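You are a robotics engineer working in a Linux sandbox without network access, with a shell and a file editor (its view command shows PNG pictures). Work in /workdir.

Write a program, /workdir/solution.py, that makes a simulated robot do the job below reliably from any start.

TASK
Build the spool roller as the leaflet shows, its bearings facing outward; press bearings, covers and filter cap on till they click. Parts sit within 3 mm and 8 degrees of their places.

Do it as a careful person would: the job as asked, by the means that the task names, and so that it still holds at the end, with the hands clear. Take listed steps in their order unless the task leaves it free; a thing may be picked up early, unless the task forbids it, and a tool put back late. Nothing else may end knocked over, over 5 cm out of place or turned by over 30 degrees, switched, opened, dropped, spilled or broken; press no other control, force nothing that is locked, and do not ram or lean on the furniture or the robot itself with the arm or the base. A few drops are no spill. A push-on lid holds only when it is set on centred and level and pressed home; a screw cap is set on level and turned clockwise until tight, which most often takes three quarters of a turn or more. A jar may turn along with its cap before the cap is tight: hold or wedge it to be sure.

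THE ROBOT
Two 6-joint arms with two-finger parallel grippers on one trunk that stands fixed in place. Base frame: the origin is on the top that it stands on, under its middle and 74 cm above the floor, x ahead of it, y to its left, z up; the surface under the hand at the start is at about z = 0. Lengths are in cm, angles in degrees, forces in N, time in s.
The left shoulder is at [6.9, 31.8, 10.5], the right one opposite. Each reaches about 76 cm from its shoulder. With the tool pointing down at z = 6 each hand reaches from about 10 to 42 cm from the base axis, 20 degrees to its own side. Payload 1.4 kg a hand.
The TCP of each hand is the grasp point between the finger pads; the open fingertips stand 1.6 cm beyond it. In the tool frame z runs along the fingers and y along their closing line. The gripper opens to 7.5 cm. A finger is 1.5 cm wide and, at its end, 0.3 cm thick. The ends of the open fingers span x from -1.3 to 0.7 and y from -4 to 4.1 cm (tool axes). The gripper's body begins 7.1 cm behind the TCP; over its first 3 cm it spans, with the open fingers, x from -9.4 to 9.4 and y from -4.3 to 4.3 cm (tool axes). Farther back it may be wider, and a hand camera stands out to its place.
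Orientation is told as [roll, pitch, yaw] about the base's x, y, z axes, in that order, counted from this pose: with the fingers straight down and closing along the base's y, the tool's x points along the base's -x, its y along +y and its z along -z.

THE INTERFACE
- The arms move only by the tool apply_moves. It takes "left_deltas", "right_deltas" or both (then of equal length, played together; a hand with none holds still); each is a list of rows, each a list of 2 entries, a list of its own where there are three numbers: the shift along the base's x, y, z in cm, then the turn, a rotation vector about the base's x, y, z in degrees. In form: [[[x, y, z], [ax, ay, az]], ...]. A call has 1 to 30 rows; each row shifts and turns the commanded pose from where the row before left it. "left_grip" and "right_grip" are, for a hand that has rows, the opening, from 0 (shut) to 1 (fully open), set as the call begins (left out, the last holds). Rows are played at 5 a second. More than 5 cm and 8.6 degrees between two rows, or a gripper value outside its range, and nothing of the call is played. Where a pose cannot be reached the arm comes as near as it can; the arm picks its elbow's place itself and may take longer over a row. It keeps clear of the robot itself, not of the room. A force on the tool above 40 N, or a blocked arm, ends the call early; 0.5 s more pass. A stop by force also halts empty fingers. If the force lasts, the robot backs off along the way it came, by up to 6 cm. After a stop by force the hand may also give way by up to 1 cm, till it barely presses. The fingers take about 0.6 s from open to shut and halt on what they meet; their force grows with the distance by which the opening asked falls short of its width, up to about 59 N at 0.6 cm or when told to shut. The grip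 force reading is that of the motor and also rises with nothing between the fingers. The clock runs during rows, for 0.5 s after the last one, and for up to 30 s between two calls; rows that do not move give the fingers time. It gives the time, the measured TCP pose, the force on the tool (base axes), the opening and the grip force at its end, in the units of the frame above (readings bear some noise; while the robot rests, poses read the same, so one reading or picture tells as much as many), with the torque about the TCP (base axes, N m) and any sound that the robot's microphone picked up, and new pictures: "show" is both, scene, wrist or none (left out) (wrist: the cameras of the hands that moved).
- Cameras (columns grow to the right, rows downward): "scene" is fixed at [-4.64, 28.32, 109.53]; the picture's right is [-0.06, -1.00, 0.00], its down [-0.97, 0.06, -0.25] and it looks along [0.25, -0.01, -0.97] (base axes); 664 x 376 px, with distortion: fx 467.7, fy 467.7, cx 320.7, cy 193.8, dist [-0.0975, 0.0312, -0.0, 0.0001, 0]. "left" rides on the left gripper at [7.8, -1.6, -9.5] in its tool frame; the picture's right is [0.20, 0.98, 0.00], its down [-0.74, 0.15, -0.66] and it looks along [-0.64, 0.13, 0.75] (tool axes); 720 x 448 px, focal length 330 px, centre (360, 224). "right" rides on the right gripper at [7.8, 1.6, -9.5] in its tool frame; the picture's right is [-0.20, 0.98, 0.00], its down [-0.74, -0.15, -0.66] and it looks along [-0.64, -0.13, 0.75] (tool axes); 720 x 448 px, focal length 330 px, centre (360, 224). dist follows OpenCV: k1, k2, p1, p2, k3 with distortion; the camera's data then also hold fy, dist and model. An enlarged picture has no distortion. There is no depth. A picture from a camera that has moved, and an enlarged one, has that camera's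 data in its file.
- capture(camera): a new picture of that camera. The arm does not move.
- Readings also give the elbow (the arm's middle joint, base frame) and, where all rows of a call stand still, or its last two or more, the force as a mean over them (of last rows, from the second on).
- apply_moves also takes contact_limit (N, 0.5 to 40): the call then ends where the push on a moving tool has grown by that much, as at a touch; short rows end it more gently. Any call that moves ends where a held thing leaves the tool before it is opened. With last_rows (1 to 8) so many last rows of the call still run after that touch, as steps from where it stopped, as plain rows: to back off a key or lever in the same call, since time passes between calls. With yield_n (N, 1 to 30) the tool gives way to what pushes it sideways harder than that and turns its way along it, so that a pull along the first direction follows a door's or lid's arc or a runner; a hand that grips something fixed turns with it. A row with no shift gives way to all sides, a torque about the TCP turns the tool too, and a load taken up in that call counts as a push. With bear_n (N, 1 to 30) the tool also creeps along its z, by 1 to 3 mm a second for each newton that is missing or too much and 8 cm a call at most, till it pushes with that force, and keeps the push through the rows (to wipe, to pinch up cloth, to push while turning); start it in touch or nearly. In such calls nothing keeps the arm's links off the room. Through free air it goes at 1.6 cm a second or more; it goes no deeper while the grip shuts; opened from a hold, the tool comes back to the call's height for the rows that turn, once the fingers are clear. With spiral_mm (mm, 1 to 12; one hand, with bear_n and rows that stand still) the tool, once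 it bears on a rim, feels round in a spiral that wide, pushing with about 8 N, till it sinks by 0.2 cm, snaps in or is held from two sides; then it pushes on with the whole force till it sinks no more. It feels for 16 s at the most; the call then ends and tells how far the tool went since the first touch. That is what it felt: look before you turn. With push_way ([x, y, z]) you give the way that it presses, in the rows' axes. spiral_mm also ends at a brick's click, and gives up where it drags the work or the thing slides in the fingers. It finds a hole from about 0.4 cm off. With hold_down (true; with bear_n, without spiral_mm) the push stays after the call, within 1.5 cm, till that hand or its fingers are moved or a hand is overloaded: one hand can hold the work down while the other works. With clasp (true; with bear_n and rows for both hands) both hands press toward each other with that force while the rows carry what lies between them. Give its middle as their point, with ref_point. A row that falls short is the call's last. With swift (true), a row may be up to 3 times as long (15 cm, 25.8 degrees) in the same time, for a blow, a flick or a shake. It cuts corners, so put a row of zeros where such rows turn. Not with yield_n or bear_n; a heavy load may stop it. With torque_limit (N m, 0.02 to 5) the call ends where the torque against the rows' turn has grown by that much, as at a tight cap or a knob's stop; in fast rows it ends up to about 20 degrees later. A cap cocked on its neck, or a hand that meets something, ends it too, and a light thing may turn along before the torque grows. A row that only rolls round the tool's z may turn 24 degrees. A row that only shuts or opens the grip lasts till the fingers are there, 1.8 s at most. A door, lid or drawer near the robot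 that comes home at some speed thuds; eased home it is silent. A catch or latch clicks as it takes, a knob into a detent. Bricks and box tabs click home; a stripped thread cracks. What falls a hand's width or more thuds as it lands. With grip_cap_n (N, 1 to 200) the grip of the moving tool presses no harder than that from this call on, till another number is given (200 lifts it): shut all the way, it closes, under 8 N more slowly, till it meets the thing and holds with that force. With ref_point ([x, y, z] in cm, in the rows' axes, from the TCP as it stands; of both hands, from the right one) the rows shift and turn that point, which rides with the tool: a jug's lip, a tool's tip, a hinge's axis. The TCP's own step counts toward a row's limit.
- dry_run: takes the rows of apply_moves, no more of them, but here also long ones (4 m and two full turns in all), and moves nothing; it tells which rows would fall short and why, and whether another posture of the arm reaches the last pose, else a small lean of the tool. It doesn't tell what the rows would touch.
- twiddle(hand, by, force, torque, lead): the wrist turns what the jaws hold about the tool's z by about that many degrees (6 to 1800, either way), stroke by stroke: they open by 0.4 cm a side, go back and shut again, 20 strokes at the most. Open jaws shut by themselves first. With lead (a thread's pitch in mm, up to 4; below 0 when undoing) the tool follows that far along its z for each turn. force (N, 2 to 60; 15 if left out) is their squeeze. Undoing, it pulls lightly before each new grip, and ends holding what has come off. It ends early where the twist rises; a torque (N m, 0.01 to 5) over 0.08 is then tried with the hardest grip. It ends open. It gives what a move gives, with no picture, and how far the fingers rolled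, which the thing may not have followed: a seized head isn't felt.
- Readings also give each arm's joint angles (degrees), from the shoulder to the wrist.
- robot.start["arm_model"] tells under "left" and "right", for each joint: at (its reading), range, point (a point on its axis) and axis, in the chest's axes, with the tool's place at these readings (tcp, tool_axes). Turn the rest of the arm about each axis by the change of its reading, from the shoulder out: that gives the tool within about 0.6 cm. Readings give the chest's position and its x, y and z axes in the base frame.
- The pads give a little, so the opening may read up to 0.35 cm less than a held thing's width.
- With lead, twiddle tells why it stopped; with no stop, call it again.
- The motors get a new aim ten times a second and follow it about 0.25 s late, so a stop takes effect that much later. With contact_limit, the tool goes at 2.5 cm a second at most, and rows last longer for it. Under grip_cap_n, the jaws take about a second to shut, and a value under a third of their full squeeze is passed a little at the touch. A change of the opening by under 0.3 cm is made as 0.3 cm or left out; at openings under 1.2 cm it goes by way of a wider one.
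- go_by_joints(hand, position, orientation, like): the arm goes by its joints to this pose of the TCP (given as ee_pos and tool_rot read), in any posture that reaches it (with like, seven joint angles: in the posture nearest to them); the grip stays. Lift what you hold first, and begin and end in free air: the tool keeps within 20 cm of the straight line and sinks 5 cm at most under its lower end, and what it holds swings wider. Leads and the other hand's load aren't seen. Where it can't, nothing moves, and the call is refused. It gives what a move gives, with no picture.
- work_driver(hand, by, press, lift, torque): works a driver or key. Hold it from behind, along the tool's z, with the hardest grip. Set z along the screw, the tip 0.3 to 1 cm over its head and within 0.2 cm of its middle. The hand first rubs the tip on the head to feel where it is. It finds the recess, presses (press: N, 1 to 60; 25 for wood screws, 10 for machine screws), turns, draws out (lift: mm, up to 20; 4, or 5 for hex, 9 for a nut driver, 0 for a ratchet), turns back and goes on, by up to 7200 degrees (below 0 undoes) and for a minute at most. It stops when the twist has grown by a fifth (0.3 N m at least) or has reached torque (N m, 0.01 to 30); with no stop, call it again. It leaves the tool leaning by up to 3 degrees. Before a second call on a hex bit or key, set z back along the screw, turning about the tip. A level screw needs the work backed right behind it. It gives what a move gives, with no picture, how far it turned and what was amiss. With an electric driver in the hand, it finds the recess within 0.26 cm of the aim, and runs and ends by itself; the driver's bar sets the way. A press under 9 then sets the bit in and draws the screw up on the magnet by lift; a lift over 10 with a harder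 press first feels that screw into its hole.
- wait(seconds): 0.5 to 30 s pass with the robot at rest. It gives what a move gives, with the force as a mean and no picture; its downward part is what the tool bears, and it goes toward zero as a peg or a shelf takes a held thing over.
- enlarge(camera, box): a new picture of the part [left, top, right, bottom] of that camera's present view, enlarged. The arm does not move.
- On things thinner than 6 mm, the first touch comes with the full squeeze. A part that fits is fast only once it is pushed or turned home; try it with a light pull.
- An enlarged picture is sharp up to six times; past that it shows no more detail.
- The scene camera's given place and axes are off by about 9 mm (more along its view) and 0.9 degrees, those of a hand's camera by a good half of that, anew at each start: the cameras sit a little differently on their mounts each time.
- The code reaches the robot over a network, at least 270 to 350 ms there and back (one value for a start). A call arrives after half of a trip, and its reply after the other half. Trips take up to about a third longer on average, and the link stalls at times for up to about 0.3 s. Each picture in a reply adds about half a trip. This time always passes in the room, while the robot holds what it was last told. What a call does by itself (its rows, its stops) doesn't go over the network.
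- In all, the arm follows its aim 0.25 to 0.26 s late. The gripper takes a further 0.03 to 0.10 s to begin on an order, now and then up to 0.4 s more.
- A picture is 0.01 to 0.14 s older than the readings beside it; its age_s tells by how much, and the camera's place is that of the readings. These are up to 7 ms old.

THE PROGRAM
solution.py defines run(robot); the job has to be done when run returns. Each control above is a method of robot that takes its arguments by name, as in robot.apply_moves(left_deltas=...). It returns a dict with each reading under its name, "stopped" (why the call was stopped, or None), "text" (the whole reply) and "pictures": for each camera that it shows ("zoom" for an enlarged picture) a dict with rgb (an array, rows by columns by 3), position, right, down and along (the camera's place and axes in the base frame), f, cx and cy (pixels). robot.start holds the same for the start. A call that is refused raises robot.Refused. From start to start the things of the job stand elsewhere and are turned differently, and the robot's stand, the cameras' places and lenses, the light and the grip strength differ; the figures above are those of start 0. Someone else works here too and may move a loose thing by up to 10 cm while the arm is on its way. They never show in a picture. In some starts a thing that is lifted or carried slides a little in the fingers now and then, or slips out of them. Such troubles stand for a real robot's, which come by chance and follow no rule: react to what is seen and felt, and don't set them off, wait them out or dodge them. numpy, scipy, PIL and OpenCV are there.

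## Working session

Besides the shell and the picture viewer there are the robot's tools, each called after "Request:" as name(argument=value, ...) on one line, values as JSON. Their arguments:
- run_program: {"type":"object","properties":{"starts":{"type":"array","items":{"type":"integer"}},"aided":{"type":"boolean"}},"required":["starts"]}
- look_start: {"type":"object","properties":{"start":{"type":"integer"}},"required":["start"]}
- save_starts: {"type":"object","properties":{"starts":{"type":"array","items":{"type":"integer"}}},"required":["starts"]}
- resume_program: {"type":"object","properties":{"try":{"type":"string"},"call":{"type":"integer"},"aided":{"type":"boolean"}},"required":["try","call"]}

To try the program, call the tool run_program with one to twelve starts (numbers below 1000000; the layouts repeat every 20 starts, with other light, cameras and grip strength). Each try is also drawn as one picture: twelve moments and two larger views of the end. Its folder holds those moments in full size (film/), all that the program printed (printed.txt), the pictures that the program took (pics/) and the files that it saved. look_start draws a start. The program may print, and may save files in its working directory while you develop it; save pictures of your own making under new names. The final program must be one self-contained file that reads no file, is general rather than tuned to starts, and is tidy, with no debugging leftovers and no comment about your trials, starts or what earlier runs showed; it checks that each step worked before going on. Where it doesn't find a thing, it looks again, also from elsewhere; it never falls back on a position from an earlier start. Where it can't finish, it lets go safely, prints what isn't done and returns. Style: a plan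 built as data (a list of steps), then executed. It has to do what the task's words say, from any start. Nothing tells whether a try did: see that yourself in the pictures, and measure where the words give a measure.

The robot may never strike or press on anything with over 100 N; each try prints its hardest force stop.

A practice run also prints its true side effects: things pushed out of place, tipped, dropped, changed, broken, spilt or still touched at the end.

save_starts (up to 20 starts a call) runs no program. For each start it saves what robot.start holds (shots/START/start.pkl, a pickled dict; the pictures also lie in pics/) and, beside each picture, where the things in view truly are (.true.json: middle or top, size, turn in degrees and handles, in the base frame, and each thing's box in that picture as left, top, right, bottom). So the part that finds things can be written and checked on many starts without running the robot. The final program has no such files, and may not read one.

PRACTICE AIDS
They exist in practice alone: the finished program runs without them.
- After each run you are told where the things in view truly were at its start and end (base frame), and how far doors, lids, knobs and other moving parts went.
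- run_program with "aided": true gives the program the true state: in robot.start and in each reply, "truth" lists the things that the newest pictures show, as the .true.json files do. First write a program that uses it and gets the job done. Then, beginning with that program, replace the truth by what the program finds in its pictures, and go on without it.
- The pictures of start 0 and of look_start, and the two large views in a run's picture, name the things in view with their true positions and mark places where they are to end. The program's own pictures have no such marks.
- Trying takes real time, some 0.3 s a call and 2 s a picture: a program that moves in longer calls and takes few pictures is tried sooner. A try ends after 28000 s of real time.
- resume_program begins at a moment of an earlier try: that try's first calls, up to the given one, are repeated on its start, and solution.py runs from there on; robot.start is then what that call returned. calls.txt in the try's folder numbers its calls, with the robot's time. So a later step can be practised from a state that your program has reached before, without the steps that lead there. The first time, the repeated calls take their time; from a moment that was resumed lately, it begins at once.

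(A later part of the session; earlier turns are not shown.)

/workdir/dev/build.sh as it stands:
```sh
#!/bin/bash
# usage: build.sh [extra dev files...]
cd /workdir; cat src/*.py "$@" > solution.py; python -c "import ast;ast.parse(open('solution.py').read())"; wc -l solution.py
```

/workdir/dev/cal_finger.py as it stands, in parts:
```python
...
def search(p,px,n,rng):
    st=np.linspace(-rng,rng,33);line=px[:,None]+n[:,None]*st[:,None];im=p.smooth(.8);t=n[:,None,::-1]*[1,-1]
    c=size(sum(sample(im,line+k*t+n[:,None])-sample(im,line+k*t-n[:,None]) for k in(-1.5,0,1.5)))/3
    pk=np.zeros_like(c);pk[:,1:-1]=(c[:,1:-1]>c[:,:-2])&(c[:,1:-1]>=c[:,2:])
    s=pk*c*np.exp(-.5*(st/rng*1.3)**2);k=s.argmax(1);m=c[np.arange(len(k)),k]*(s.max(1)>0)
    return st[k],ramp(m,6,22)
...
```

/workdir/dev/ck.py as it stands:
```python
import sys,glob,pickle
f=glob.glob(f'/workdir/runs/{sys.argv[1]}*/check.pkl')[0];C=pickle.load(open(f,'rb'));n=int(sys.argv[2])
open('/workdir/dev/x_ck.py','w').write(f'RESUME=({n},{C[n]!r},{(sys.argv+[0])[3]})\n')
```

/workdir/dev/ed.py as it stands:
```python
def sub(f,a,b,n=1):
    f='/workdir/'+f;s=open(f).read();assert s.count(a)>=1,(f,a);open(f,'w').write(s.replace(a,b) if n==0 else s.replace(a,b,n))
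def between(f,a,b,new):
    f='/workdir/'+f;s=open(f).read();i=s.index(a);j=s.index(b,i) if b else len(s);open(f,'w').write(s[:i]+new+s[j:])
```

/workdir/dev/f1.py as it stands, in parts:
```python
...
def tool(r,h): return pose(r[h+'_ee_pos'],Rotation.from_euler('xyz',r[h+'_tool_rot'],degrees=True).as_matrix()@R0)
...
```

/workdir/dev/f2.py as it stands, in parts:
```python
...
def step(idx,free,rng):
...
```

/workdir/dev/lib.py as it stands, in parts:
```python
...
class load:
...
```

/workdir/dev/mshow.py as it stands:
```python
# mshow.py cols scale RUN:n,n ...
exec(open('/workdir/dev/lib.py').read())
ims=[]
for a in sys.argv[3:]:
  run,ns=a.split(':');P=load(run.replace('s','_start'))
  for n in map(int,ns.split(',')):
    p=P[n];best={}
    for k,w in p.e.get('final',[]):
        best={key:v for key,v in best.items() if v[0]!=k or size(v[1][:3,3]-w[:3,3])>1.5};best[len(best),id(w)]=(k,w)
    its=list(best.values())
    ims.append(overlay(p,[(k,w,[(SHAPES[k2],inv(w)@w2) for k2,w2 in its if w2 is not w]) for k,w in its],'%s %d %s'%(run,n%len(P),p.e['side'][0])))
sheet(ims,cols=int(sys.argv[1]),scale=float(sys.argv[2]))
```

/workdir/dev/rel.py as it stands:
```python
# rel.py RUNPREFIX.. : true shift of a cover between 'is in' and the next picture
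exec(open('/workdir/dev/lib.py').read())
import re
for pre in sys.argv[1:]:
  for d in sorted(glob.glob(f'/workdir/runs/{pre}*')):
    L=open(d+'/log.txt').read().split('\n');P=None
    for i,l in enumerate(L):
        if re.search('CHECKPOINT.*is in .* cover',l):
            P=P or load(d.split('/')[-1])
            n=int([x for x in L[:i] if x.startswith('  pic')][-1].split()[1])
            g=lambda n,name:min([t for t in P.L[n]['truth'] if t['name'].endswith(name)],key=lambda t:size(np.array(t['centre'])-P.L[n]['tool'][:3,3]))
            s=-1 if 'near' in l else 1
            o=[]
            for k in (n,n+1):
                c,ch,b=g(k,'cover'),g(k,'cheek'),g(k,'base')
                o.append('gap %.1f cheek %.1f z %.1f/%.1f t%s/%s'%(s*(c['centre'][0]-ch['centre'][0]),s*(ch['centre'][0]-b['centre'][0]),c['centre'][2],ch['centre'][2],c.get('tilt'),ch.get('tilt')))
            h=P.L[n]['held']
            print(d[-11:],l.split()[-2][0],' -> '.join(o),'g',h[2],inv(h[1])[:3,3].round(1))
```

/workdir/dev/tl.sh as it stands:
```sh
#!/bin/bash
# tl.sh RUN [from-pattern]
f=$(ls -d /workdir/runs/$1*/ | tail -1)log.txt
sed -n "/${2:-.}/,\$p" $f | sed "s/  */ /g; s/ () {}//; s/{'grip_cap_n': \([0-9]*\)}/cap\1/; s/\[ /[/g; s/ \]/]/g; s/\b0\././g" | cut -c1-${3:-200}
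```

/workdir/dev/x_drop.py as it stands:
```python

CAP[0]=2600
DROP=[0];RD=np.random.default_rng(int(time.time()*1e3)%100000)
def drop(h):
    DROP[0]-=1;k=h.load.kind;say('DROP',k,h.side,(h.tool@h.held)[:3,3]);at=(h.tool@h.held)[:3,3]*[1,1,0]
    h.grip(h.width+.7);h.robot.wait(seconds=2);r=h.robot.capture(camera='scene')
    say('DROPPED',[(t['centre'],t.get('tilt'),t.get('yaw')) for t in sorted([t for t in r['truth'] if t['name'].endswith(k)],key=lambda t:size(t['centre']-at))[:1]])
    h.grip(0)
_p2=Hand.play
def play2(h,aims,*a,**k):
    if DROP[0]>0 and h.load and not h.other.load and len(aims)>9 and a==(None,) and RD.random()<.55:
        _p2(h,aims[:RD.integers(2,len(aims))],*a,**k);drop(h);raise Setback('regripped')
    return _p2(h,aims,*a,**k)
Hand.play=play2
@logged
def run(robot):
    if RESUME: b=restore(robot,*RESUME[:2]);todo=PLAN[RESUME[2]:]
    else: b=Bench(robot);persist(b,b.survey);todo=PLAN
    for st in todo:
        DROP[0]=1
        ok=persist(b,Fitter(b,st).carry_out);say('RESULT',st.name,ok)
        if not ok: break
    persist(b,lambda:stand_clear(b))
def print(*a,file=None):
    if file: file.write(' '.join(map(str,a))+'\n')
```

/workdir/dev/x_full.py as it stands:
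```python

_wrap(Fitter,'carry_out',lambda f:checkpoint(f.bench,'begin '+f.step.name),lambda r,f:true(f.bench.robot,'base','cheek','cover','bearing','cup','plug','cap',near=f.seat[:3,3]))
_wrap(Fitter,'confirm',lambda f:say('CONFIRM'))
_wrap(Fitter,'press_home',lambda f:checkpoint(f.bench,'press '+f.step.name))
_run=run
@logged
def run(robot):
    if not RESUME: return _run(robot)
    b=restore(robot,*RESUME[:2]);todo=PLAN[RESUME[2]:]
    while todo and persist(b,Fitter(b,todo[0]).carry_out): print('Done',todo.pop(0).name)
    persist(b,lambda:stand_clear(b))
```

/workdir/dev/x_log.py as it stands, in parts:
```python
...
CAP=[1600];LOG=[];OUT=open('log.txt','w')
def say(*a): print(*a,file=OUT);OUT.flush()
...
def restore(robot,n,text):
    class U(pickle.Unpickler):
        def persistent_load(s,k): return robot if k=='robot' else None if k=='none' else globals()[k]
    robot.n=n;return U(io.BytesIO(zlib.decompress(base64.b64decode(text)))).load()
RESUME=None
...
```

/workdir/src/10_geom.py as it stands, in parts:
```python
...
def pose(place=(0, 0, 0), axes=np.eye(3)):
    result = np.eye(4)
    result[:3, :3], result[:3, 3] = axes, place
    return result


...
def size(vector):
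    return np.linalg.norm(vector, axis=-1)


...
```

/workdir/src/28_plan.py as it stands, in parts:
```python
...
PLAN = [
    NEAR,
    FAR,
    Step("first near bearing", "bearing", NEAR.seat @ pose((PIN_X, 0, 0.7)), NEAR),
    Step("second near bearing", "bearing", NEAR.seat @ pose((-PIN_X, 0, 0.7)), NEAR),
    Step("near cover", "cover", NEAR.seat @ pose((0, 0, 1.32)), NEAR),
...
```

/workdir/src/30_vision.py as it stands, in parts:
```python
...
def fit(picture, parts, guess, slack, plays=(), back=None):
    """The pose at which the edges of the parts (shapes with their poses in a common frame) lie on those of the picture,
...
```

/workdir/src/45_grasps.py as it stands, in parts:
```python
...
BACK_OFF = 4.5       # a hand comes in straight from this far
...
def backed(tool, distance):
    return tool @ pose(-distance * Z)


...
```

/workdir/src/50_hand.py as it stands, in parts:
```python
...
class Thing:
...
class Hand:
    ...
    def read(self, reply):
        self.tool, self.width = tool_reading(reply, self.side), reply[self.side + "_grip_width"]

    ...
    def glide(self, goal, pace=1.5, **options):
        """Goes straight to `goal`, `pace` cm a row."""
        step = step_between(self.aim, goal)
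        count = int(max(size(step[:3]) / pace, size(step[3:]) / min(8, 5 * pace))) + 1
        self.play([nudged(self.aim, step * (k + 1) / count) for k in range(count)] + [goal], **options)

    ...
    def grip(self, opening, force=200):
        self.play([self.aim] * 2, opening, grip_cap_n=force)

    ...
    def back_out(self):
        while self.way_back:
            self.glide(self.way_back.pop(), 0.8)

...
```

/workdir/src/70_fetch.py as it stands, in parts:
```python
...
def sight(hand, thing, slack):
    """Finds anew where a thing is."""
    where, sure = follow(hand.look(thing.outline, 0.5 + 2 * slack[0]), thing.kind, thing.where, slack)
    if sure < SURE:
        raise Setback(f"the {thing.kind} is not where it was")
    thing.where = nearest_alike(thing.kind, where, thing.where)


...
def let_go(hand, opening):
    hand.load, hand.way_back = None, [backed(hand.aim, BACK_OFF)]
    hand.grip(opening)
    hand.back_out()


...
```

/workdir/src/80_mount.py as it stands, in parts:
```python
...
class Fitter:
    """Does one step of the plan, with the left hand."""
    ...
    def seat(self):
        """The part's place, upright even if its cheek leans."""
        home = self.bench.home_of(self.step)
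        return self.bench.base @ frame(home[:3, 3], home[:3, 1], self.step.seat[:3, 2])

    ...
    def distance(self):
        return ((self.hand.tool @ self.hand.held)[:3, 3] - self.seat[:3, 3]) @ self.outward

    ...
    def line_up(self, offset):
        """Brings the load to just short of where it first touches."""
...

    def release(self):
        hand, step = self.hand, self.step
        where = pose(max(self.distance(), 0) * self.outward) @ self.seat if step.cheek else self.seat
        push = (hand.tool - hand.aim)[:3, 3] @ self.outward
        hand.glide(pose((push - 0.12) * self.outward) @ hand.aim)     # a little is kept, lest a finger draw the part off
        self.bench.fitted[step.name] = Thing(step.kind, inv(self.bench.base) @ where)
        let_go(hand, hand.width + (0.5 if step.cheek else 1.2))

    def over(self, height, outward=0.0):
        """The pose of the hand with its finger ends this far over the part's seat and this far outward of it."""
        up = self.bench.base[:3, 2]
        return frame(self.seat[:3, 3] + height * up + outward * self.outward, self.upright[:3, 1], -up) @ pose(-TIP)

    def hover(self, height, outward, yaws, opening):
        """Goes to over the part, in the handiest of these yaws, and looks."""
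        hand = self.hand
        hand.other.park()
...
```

```bash
cd /workdir && dev/tl.sh 029_start42 "CHECKPOINT 612" 130 | grep -E "^( #| pic)" | head -16;  dev/tl.sh 029_start42 "CHECKPOINT 692" 130 | grep -E "^( #| pic)" | head -6; python3 - <<'E'
exec(open('/workdir/dev/lib.py').read())
P=load('029_start42');last=None
for n in range(245,274):
    e=P.L[n]
    T=[(t['name'][-4:],t['centre'],t.get('tilt')) for t in e['truth'] if t['name'].endswith(('bearing','cheek')) and t['centre'][0]>30 and t['centre'][1]>10]
    if T and T!=last: print(n,T, e['held'] and inv(e['held'][1])[:3,3]);last=T
E
```

```text
 #613 t1052 l 2 [32.08 18.4 6.55] err [-.12 -.03 -.06] F [-.8 .9 -.6] w .64 36.4 
 #614 t1053 l 2 (1.1400000000000001,) cap200 [32.25 18.38 6.57] err [.05 -.05 -.04] F [-.4 -1.1 -.5] w 1.13 .1 
 #615 t1055 l 7 [32.2 18.36 10.87] err [.03 .09 -.24] F [-.4 .1 -.1] w 1.14 .0 
 #616 t1056 l 2 (3.43,) {} [31.69 18.57 10.6] err [.11 . -.02] F [.9 -.3 .7] w 3.44 .2 
 pic 231 left f 330
 #618 t1059 l 2 (3.43,) {} [32.23 18.49 8.85] err [.11 . .24] F [-.8 -.4 .7] w 3.44 .0 
 pic 232 left f 330
 #620 t1061 l 4 [32.23 18.33 6.41] err [.07 -.02 .1] F [-.7 .5 -.4] w 3.44 .0 
 #621 t1062 l 2 [32.09 18.43 6.16] err [.01 .06 -.04] F [-.4 .4 -.1] w 3.44 .2 
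 #622 t1063 l 2 [32.05 18.37 6.11] err [-.1 .08 -.24] F [.3 .6 -1.] w 3.44 .2 
 #623 t1065 l 2 [32.16 18.29 6.26] err [-.1 .02 -.29] F [-.2 .2 -.6] w 3.44 .1 
 #624 t1066 l 2 () {'opening': 1.6500000000000001} [31.84 18.25 6.31] err [-.22 -.03 -.23] F [.5 .7 .7] w 1.64 .0 
 #625 t1068 l 4 [31.88 18.26 6.21] err [-.2 -.01 .27] F [.2 -1.8 3.4] w 1.64 .1 
 #626 t1069 l 2 (0,) cap200 [31.6 18.28 6.24] err [-.48 .01 .3] F [-1.6 -1.7 3.9] w .6 51.8 
 #627 t1070 l 2 (2.83,) cap200 [32.06 18.08 6.13] err [-.02 -.19 .19] F [-.4 .8 .6] w 2.81 .1 
 #628 t1073 l 7 [31.87 18.39 10.01] err [-.15 -.04 -.44] F [.2 . -.6] w 2.81 .0 
 #693 t1176 l 2 [32.32 18.52 6.53] err [.01 -.08 -.22] F [.7 -.6 -.1] w .64 32.1 
 #694 t1178 l 2 (1.1400000000000001,) cap200 [32.48 18.46 6.53] err [.17 -.14 -.22] F [.3 .4 -.6] w 1.14 .2 
 #695 t1180 l 7 [32.26 18.53 10.96] err [.05 .01 -.28] F [-.5 .5 -.6] w 1.14 .0 
 #696 t1181 l 2 (3.43,) {} [31.78 18.65 10.7] err [.03 . -.07] F [1.5 -1.1 .9] w 3.44 .0 
 pic 258 left f 330
 #698 t1183 l 2 (3.43,) {} [32.44 18.46 8.97] err [.09 -.04 .32] F [.6 -1.2 .3] w 3.44 .0 
245 [('heek', [32.0, 23.8, 3.5], 90), ('ring', [37.7, 19.8, 0.4], 0)] [0.01 0.05 1.2 ]
251 [('heek', [32.0, 23.8, 3.5], 90), ('ring', [37.7, 19.8, 0.4], 0), ('ring', [34.8, 20.3, 9.1], 92)] [-0.91 -1.86  0.02]
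253 [('heek', [32.0, 23.8, 3.5], 90), ('ring', [37.7, 19.8, 0.4], 0), ('ring', [34.7, 19.5, 4.3], 90)] [-0.91 -1.86  0.04]
254 [('heek', [32.0, 23.8, 3.5], 90), ('ring', [37.7, 19.8, 0.4], 0), ('ring', [33.7, 19.3, 4.3], 90)] [-0.91 -1.86  0.04]
255 [('heek', [32.0, 23.8, 3.5], 90), ('ring', [37.7, 19.8, 0.4], 0), ('ring', [33.9, 19.4, 4.4], 90)] [-0.91 -1.86  0.04]
256 [('heek', [32.0, 23.8, 3.5], 87), ('ring', [37.7, 19.8, 0.4], 0), ('ring', [33.0, 19.4, 4.3], 89)] [-0.91 -1.86  0.04]
257 [('heek', [32.0, 23.9, 3.5], 87), ('ring', [37.7, 19.8, 0.4], 0), ('ring', [32.3, 19.4, 4.3], 90)] [-0.91 -1.86  0.04]
258 [('heek', [32.1, 23.8, 3.4], 93), ('ring', [37.7, 19.8, 0.4], 0), ('ring', [36.9, 19.5, 1.1], 0)] None
260 [('heek', [32.2, 23.8, 3.4], 93), ('ring', [37.7, 19.8, 0.4], 0), ('ring', [36.9, 19.5, 1.1], 0)] None
262 [('heek', [32.3, 23.7, 3.6], 93), ('ring', [37.7, 19.8, 0.4], 0), ('ring', [36.9, 19.5, 1.1], 0)] None
```

```bash
cd /workdir && cat > dev/relb.py <<'E'
# relb.py RUNPREFIX.. : true shift of a bearing between 'is in' and the next picture
exec(open('/workdir/dev/lib.py').read())
import re
for pre in sys.argv[1:]:
  for d in sorted(glob.glob(f'/workdir/runs/{pre}*')):
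    L=open(d+'/log.txt').read().split('\n');P=None;out=[]
    for i,l in enumerate(L):
        if re.search('CHECKPOINT.*is in .* bearing',l):
            P=P or load(d.split('/')[-1])
            n=int([x for x in L[:i] if x.startswith('  pic')][-1].split()[1])
            off=float(re.search(r'\[([^\]]*)\]',[x for x in L[:i] if x.startswith('OFF')][-1]).group(1).split()[2])
            g=lambda k,name:min([t for t in P.L[k]['truth'] if t['name'].endswith(name)],key=lambda t:size(np.array(t['centre'])-P.L[n]['tool'][:3,3]),default=dict(centre=[99,0,0]))
            s=-1 if 'near' in l else 1
            gap=[s*(g(k,'bearing')['centre'][0]-g(k,'cheek')['centre'][0]) for k in (n,n+1)]
            prev=[x for x in L[:i] if x.startswith(' #')][-1]
            ps=[np.array(re.search(r'\[([^\]]*)\] err',x).group(1).split(),float) for x in [prev]+L[i+1:i+4]]
            out.append('%s d%.2f %.1f>%.1f (%s)'%(l.split()[-2][0],off,*gap,' '.join('%.0f'%(100*s*(p[0]-ps[0][0])) for p in ps[1:])))
    print(d[-2:],' | '.join(out).replace('0.','.'))
E
python3 dev/relb.py 028 029; python3 dev/mshow.py 3 0.6 029s42:256,257,258
```

```text
41 n d.38 .3>.5 (3 10 10) | n d.45 .4>.5 (1 10 8) | f d.37 .3>.5 (4 25 20) | f d.60 .5>.6 (1 2 0)
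47 n d.32 .3>.4 (5 18 17) | n d.45 .3>.5 (2 3 22) | f d.31 .3>.4 (-5 20 -2) | f d.70 .7>.8 (10 11 6)
48 n d.70 .6>.8 (5 9 30) | n d.43 .3>.6 (-1 4 35) | f d.35 .3>.5 (-1 14 -13) | f d.50 .5>.8 (22 21 -32)
51 n d.54 .5>.6 (2 1 -30) | n d.63 .6>.9 (6 8 -36) | f d.36 .4>.5 (0 17 22) | f d.56 .5>.6 (-2 -3 21)
52 n d.39 .4>.5 (5 14 4) | n d.38 .3>.5 (-0 15 11) | f d.32 .3>.6 (2 22 1) | f d.43 .4>.5 (1 9 4)
54 n d.31 .3>.5 (1 36 9) | n d.55 .5>.7 (1 2 -16) | f d.39 .3>.5 (7 22 -14) | f d.38 .3>.5 (-1 12 0)
56 n d.42 .3>.5 (-0 8 -12) | n d.30 .2>.8 (-1 10 -1) | f d.50 .5>.6 (2 8 28) | f d.65 .6>.5 (0 1 -10)
59 n d.31 .2>.4 (2 25 3) | n d.73 .6>.7 (13 8 -21) | f d.67 .6>.8 (1 -3 -5) | f d.37 .3>.8 (1 20 -3)
40 n d.37 .3>.5 (2 19 -16) | n d.32 .3>.7 (-0 16 9) | f d.60 .6>.7 (7 7 26) | f d.62 .5>.6 (3 12 -9)
42 n d.38 .4>.5 (8 19 21) | n d.43 .4>.6 (-1 9 11) | f d.36 .3>-6.4 (-12 5 0) | f d.34 .3>-6.3 (0 16 -6) | f d.48 .5>.7 (1 11 -10) | f d.41 .2>.5 (0 2 -15)
43 n d.38 .3>.5 (4 8 -4) | n d.32 .3>.5 (-2 10 12) | f d.30 .3>.6 (5 21 24)
44 n d.45 .4>.4 (1 12 -24) | n d.40 .4>.5 (-0 5 19) | f d.49 .4>.5 (4 21 18) | f d.44 .4>1.0 (2 8 -4)
45 n d.52 .4>.5 (1 3 10) | n d.46 .4>.5 (1 6 -14)
46 n d.54 .5>.6 (5 8 -16) | n d.51 .5>.5 (7 15 13) | f d.35 .3>.4 (3 14 17) | f d.50 .4>.5 (1 3 12)
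```

View /tmp/a.png

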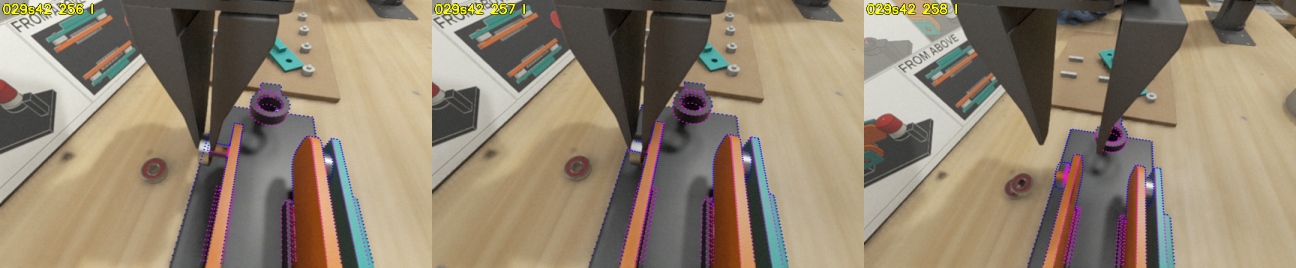

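```bash
cd /workdir; cat > dev/x_rel.py <<'E'
VARIANT='steps'
@logged
def run(robot):
    b=restore(robot,*RESUME[:2]);f=Fitter(b,PLAN[RESUME[2]]);h=f.hand;seat=f.seat[:3,3]
    def T(tag):
        r=robot.capture(camera='left')
        g=lambda name:min([t for t in r['truth'] if t['name'].endswith(name)],key=lambda t:size(np.array(t['centre'])-seat))
        say('T',tag,h.tool[:3,3],[(t['centre'],t.get('tilt')) for t in (g(f.step.kind),g('cheek'))])
    T('in')
    push=(h.tool-h.aim)[:3,3]@f.outward
    h.glide(pose(push*f.outward)@h.aim);T('relaxed')
    h.load=None;h.grip(h.width+.5);T('open')
    for k in range(7): h.glide(backed(h.aim,.4));T('up')
E
python3 dev/ck.py 029_start42 612 5; dev/build.sh dev/x_log.py dev/x_ck.py dev/x_rel.py; sed -n '/def back_out/,/^$/p' src/50_hand.py
```

```text
2062 solution.py
    def back_out(self):
        while self.way_back:
            self.glide(self.way_back.pop(), 0.8)
```

Request:
resume_program(try="029_start42", call=612, aided=true)

```text
start 42: the program ran to its end; ended at 1066 s after 19 calls; force stops 0; side effects: none; picture: runs/030_start42/film.png
truly, at the start (base frame, cm): roller cheek middle [25.4, 43.3, 2.6], turned -93.0 degrees; roller cheek middle [40.8, 41.5, 1.7], turned -95.0 degrees; filter cup middle [39.1, 58.9, 2.2], turned 140.0 degrees; skate bearing middle [24.5, 3.2, 2.0], turned -91.0 degrees; skate bearing middle [24.4, -2.5, 2.0], turned -91.0 degrees; bearing cover middle [35.0, 2.0, 2.0], turned -36.0 degrees; skate bearing middle [24.4, -8.2, 2.0], turned -91.0 degrees; skate bearing middle [24.3, -13.9, 2.0], turned -91.0 degrees; bearing cover middle [36.0, -14.9, 1.5], turned 157.0 degrees; blue shorts middle [43.9, -32.2, 3.2], its own corners (two of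 the hem, then the upper outer ends) [[39.9, -37.0, 0.1], [50.9, -35.1, 0.1], [52.6, -37.3, 2.6], [39.6, -41.3, 0.5]], the middle of its top edge [52.4, -33.0, 4.5], 19% lying open; roller base middle [28.8, 21.0, 2.3], turned -90.0 degrees; roller leaflet middle [56.9, 18.0, 13.3], turned -96.0 degrees; cheek board middle [30.3, 47.0, 0.8], turned -93.0 degrees; bearing board middle [30.9, -5.4, 1.0], turned -91.0 degrees; yellow t-shirt middle [42.9, 72.6, 3.5], its own corners (two of the hem, then the upper outer ends) [[36.9, 70.2, 0.1], [42.0, 74.9, 0.1], [53.5, 71.5, 0.1], [45.4, 68.7, 0.1]], the middle of its top edge [44.5, 70.5, 7.7], 17% lying open
truly, at the end (base frame, cm): roller cheek middle [32.0, 23.8, 3.4], turned 90.0 degrees; roller cheek middle [25.6, 23.8, 3.4], turned -90.0 degrees; filter cup middle [39.1, 58.9, 2.2], turned 140.0 degrees; skate bearing middle [25.5, 19.3, 4.2], turned -92.0 degrees; bearing cover middle [29.2, -2.1, 2.0], turned -58.0 degrees; skate bearing middle [32.4, 19.3, 4.1], turned -80.0 degrees; skate bearing middle [24.3, -13.9, 2.0], turned -90.0 degrees; bearing cover middle [24.5, 23.8, 4.1], turned -90.0 degrees; filter cap middle [19.7, 55.7, 1.7], turned 126.0 degrees; roller base middle [28.8, 21.0, 2.3], turned -90.0 degrees; blue shorts middle [43.9, -32.2, 3.2], its own corners (two of the hem, then the upper outer ends) [[39.9, -37.0, 0.1], [50.9, -35.1, 0.1], [52.6, -37.3, 2.6], [39.6, -41.3, 0.5]], the middle of its top edge [52.4, -33.0, 4.5], 19% lying open; roller leaflet middle [56.9, 18.0, 13.3], turned -96.0 degrees; bearing board middle [30.9, -5.4, 1.0], turned -90.0 degrees; cheek board middle [30.3, 47.0, 0.8], turned -93.0 degrees
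truly, parts that move: alarm battery cover turns from 0 (shut) to 120 (open) degrees: 0 at the start, 0 to 0 on the way, 0 at the end
```

```bash
cd /workdir && grep -E "^T |Error" $(ls -dt runs/*/ | head -1)log.txt
```

```text
T in [32.2  18.33  6.51] [([32.2, 19.3, 4.2], 90), ([31.9, 23.8, 3.5], 90)]
T relaxed [32.11 18.38  6.56] [([32.1, 19.3, 4.2], 91), ([31.8, 23.8, 3.5], 89)]
T open [32.28 18.35  6.56] [([32.1, 19.3, 4.2], 88), ([31.8, 23.8, 3.5], 88)]
T up [32.2  18.4   6.82] [([32.1, 19.3, 4.2], 87), ([31.8, 23.8, 3.5], 87)]
T up [32.17 18.44  7.13] [([32.1, 19.3, 4.2], 87), ([31.8, 23.8, 3.5], 87)]
T up [32.21 18.45  7.5 ] [([32.2, 19.3, 4.2], 89), ([31.8, 23.8, 3.5], 89)]
T up [32.24 18.39  7.96] [([32.4, 19.3, 4.1], 93), ([32.0, 23.8, 3.4], 93)]
T up [32.24 18.43  8.29] [([32.4, 19.3, 4.1], 93), ([32.0, 23.8, 3.4], 93)]
T up [32.21 18.42  8.69] [([32.4, 19.3, 4.1], 93), ([32.0, 23.8, 3.4], 93)]
T up [32.28 18.35  9.14] [([32.4, 19.3, 4.1], 93), ([32.0, 23.8, 3.4], 93)]
```

```bash
cd /workdir && python3 - <<'E'
exec(open('/workdir/dev/ed.py').read())
between('src/80_mount.py','    def release(self):','    def over(self','''    def release(self):
        """Lets go gently: a cheek that drops or swings back shakes off what hangs on its pins."""
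        hand, step, outward = self.hand, self.step, self.outward
        where = pose(max(self.distance(), 0) * outward) @ self.seat if step.cheek else self.seat
        push = (hand.tool - hand.aim)[:3, 3] @ outward
        hand.glide(pose(push * outward - 0.25 * Z * bool(step.cheek)) @ hand.aim)
        self.bench.fitted[step.name] = Thing(step.kind, inv(self.bench.base) @ where)
        hand.load, hand.way_back = None, [backed(hand.aim, BACK_OFF)]
        hand.grip(hand.width + (0.5 if step.cheek else 1.2))
        if step.kind == "bearing":
            out = (hand.tool @ hand.held - self.bench.base @ step.seat)[:3, 3] @ outward
            hand.glide(pose(np.clip(0.7 - out, 0, 0.45) * outward) @ hand.aim, 0.15)
        hand.glide(backed(hand.aim, 2.4), 0.15)
        hand.back_out()

''')
between('dev/x_rel.py',"    push=(h.tool",None,'''    if VARIANT=='old':
        push=(h.tool-h.aim)[:3,3]@f.outward
        h.glide(pose(push*f.outward)@h.aim);let_go(h,h.width+.5)
    else: f.release()
    T('end')
''')
sub('dev/x_rel.py',"    T('in')\n","")
sub('dev/x_rel.py',"'steps'","'old'")
E
dev/build.sh dev/x_log.py dev/x_ck.py dev/x_rel.py
```

```text
2069 solution.py
```

Request:
resume_program(try="029_start42", call=612, aided=true)

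```text
start 42: the program ran to its end; ended at 1056 s after 4 calls; force stops 0; side effects: none; picture: runs/031_start42/film.png
truly, at the start (base frame, cm): roller cheek middle [25.4, 43.3, 2.6], turned -93.0 degrees; roller cheek middle [40.8, 41.5, 1.7], turned -95.0 degrees; filter cup middle [39.1, 58.9, 2.2], turned 140.0 degrees; skate bearing middle [24.5, 3.2, 2.0], turned -91.0 degrees; skate bearing middle [24.4, -2.5, 2.0], turned -91.0 degrees; bearing cover middle [35.0, 2.0, 2.0], turned -36.0 degrees; skate bearing middle [24.4, -8.2, 2.0], turned -91.0 degrees; skate bearing middle [24.3, -13.9, 2.0], turned -91.0 degrees; bearing cover middle [36.0, -14.9, 1.5], turned 157.0 degrees; blue shorts middle [43.9, -32.2, 3.2], its own corners (two of the hem, then the upper outer ends) [[39.9, -37.0, 0.1], [50.9, -35.1, 0.1], [52.6, -37.3, 2.6], [39.6, -41.3, 0.5]], the middle of its top edge [52.4, -33.0, 4.5], 19% lying open; roller base middle [28.8, 21.0, 2.3], turned -90.0 degrees; roller leaflet middle [56.9, 18.0, 13.3], turned -96.0 degrees; cheek board middle [30.3, 47.0, 0.8], turned -93.0 degrees; bearing board middle [30.9, -5.4, 1.0], turned -91.0 degrees; yellow t-shirt middle [42.9, 72.6, 3.5], its own corners (two of the hem, then the upper outer ends) [[36.9, 70.2, 0.1], [42.0, 74.9, 0.1], [53.5, 71.5, 0.1], [45.4, 68.7, 0.1]], the middle of its top edge [44.5, 70.5, 7.7], 17% lying open
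truly, at the end (base frame, cm): roller cheek middle [32.0, 23.8, 3.4], turned 90.0 degrees; roller cheek middle [25.6, 23.8, 3.4], turned -90.0 degrees; filter cup middle [39.1, 58.9, 2.2], turned 140.0 degrees; skate bearing middle [25.5, 19.3, 4.2], turned -92.0 degrees; bearing cover middle [29.2, -2.1, 2.0], turned -58.0 degrees; skate bearing middle [32.5, 19.3, 4.1], turned -83.0 degrees; skate bearing middle [24.3, -13.9, 2.0], turned -90.0 degrees; bearing cover middle [24.5, 23.8, 4.1], turned -90.0 degrees; filter cap middle [19.7, 55.7, 1.7], turned 126.0 degrees; roller base middle [28.8, 21.0, 2.3], turned -90.0 degrees; blue shorts middle [43.9, -32.2, 3.2], its own corners (two of the hem, then the upper outer ends) [[39.9, -37.0, 0.1], [50.9, -35.1, 0.1], [52.6, -37.3, 2.6], [39.6, -41.3, 0.5]], the middle of its top edge [52.4, -33.0, 4.5], 19% lying open; roller leaflet middle [56.9, 18.0, 13.3], turned -96.0 degrees; bearing board middle [30.9, -5.4, 1.0], turned -90.0 degrees; cheek board middle [30.3, 47.0, 0.8], turned -93.0 degrees
```

```bash
cd /workdir && cut -c1-150 $(ls -dt runs/*/ | head -1)log.txt; sed -i "s/^VARIANT='old'/VARIANT='new'/" dev/x_rel.py; dev/build.sh dev/x_log.py dev/x_ck.py dev/x_rel.py
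```

```text
 #613 t1051 l 2 () {} [32.11 18.36  6.57] err [-0.09 -0.07 -0.04] F [-0.6  0.  -0.3] w 0.64 36.2 
 #614 t1053 l 2 (1.1400000000000001,) {'grip_cap_n': 200} [32.28 18.37  6.55] err [ 0.08 -0.06 -0.06] F [-0.9  0.1 -0.5] w 1.14 0.1 
 #615 t1055 l 7 () {} [32.24 18.34 10.87] err [ 0.07  0.07 -0.24] F [-0.7  0.1 -0.7] w 1.14 0.0 
T end [32.24 18.34 10.87] [([32.5, 19.3, 4.1], 93), ([32.0, 23.8, 3.4], 93)]
2069 solution.py
```

Request:
resume_program(try="029_start42", call=612, aided=true)

```text
start 42: the program ran to its end; ended at 1061 s after 6 calls; force stops 0; side effects: none; picture: runs/032_start42/film.png
truly, at the start (base frame, cm): roller cheek middle [25.4, 43.3, 2.6], turned -93.0 degrees; roller cheek middle [40.8, 41.5, 1.7], turned -95.0 degrees; filter cup middle [39.1, 58.9, 2.2], turned 140.0 degrees; skate bearing middle [24.5, 3.2, 2.0], turned -91.0 degrees; skate bearing middle [24.4, -2.5, 2.0], turned -91.0 degrees; bearing cover middle [35.0, 2.0, 2.0], turned -36.0 degrees; skate bearing middle [24.4, -8.2, 2.0], turned -91.0 degrees; skate bearing middle [24.3, -13.9, 2.0], turned -91.0 degrees; bearing cover middle [36.0, -14.9, 1.5], turned 157.0 degrees; blue shorts middle [43.9, -32.2, 3.2], its own corners (two of the hem, then the upper outer ends) [[39.9, -37.0, 0.1], [50.9, -35.1, 0.1], [52.6, -37.3, 2.6], [39.6, -41.3, 0.5]], the middle of its top edge [52.4, -33.0, 4.5], 19% lying open; roller base middle [28.8, 21.0, 2.3], turned -90.0 degrees; roller leaflet middle [56.9, 18.0, 13.3], turned -96.0 degrees; cheek board middle [30.3, 47.0, 0.8], turned -93.0 degrees; bearing board middle [30.9, -5.4, 1.0], turned -91.0 degrees; yellow t-shirt middle [42.9, 72.6, 3.5], its own corners (two of the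 hem, then the upper outer ends) [[36.9, 70.2, 0.1], [42.0, 74.9, 0.1], [53.5, 71.5, 0.1], [45.4, 68.7, 0.1]], the middle of its top edge [44.5, 70.5, 7.7], 17% lying open
truly, at the end (base frame, cm): roller cheek middle [31.9, 23.8, 3.4], turned 90.0 degrees; roller cheek middle [25.6, 23.8, 3.4], turned -90.0 degrees; filter cup middle [39.1, 58.9, 2.2], turned 140.0 degrees; skate bearing middle [25.5, 19.3, 4.2], turned -92.0 degrees; bearing cover middle [29.2, -2.1, 2.0], turned -58.0 degrees; skate bearing middle [32.4, 19.3, 4.1], turned -84.0 degrees; skate bearing middle [24.3, -13.9, 2.0], turned -90.0 degrees; bearing cover middle [24.5, 23.8, 4.1], turned -90.0 degrees; filter cap middle [19.7, 55.7, 1.7], turned 126.0 degrees; roller base middle [28.8, 21.0, 2.3], turned -90.0 degrees; blue shorts middle [43.9, -32.2, 3.2], its own corners (two of the hem, then the upper outer ends) [[39.9, -37.0, 0.1], [50.9, -35.1, 0.1], [52.6, -37.3, 2.6], [39.6, -41.3, 0.5]], the middle of its top edge [52.4, -33.0, 4.5], 19% lying open; roller leaflet middle [56.9, 18.0, 13.3], turned -96.0 degrees; bearing board middle [30.9, -5.4, 1.0], turned -90.0 degrees; cheek board middle [30.3, 47.0, 0.8], turned -93.0 degrees
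```

```bash
cd /workdir && cut -c1-150 $(ls -dt runs/*/ | head -1)log.txt
```

```text
 #613 t1051 l 2 () {} [32.23 18.31  6.47] err [ 0.03 -0.12  0.11] F [-0.7  0.4  0.5] w 0.64 36.1 
 #614 t1053 l 2 (1.1400000000000001,) {'grip_cap_n': 200} [32.28 18.28  6.47] err [ 0.08 -0.15  0.11] F [-0.6  0.   0.8] w 1.14 0.1 
 #615 t1054 l 3 () {} [32.37 18.37  6.32] err [-0.12 -0.05 -0.05] F [-1.2 -0.2 -0.5] w 1.14 0.1 
 #616 t1059 l 18 () {} [32.51 18.42  8.41] err [ 0.04  0.08 -0.36] F [-0.2  0.2 -0.1] w 1.14 0.0 
 #617 t1060 l 4 () {} [32.26 18.45 10.6 ] err [ 0.09  0.18 -0.26] F [-0.7  1.3 -2.1] w 1.14 0.1 
T end [32.26 18.45 10.6 ] [([32.4, 19.3, 4.1], 92), ([31.9, 23.8, 3.4], 92)]
```

```bash
cd /workdir && rm -rf runs/03[012]_* runs/024* runs/026*; cat > dev/x_fall.py <<'E'
CAP[0]=1900;FELL=set();_feel=Fitter.feel_in
def feel(f):
    if f.step.name in FELL or not (f.step.kind=='cover' or f.step.name=='second far bearing'): return _feel(f)
    FELL.add(f.step.name);f.line_up(-.35*Z)
    f.hand.glide(pose((f.fit.touch-.2-f.distance())*f.outward)@f.hand.aim,.2);f.sight();say('DROPPED forced fall',round(f.distance(),2))
    f.distance=lambda:.2 if f.step.kind=='cover' else .5
_rel=Fitter.release
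def rel(f):
    try: _rel(f)
    finally: f.__dict__.pop('distance',None)
Fitter.feel_in=feel;Fitter.release=rel
E
grep -n "RESULT" dev/*.py | head -3; cat dev/x_drop.py | tail -8
```

```text
dev/x_drop.py:21:        ok=persist(b,Fitter(b,st).carry_out);say('RESULT',st.name,ok)
    else: b=Bench(robot);persist(b,b.survey);todo=PLAN
    for st in todo:
        DROP[0]=1
        ok=persist(b,Fitter(b,st).carry_out);say('RESULT',st.name,ok)
        if not ok: break
    persist(b,lambda:stand_clear(b))
def print(*a,file=None):
    if file: file.write(' '.join(map(str,a))+'\n')
```

```bash
cd /workdir && cat >> dev/x_full.py <<'E'
def print(*a,file=None):
    if file: file.write(' '.join(map(str,a))+'\n')
    elif a[0].startswith('Done'): say('RESULT',' '.join(a)[5:].strip(),True)
    elif not a[0].startswith('Setback'): say('RESULT',*a)
E
dev/build.sh dev/x_log.py dev/x_full.py dev/x_fall.py
```

```text
2081 solution.py
```

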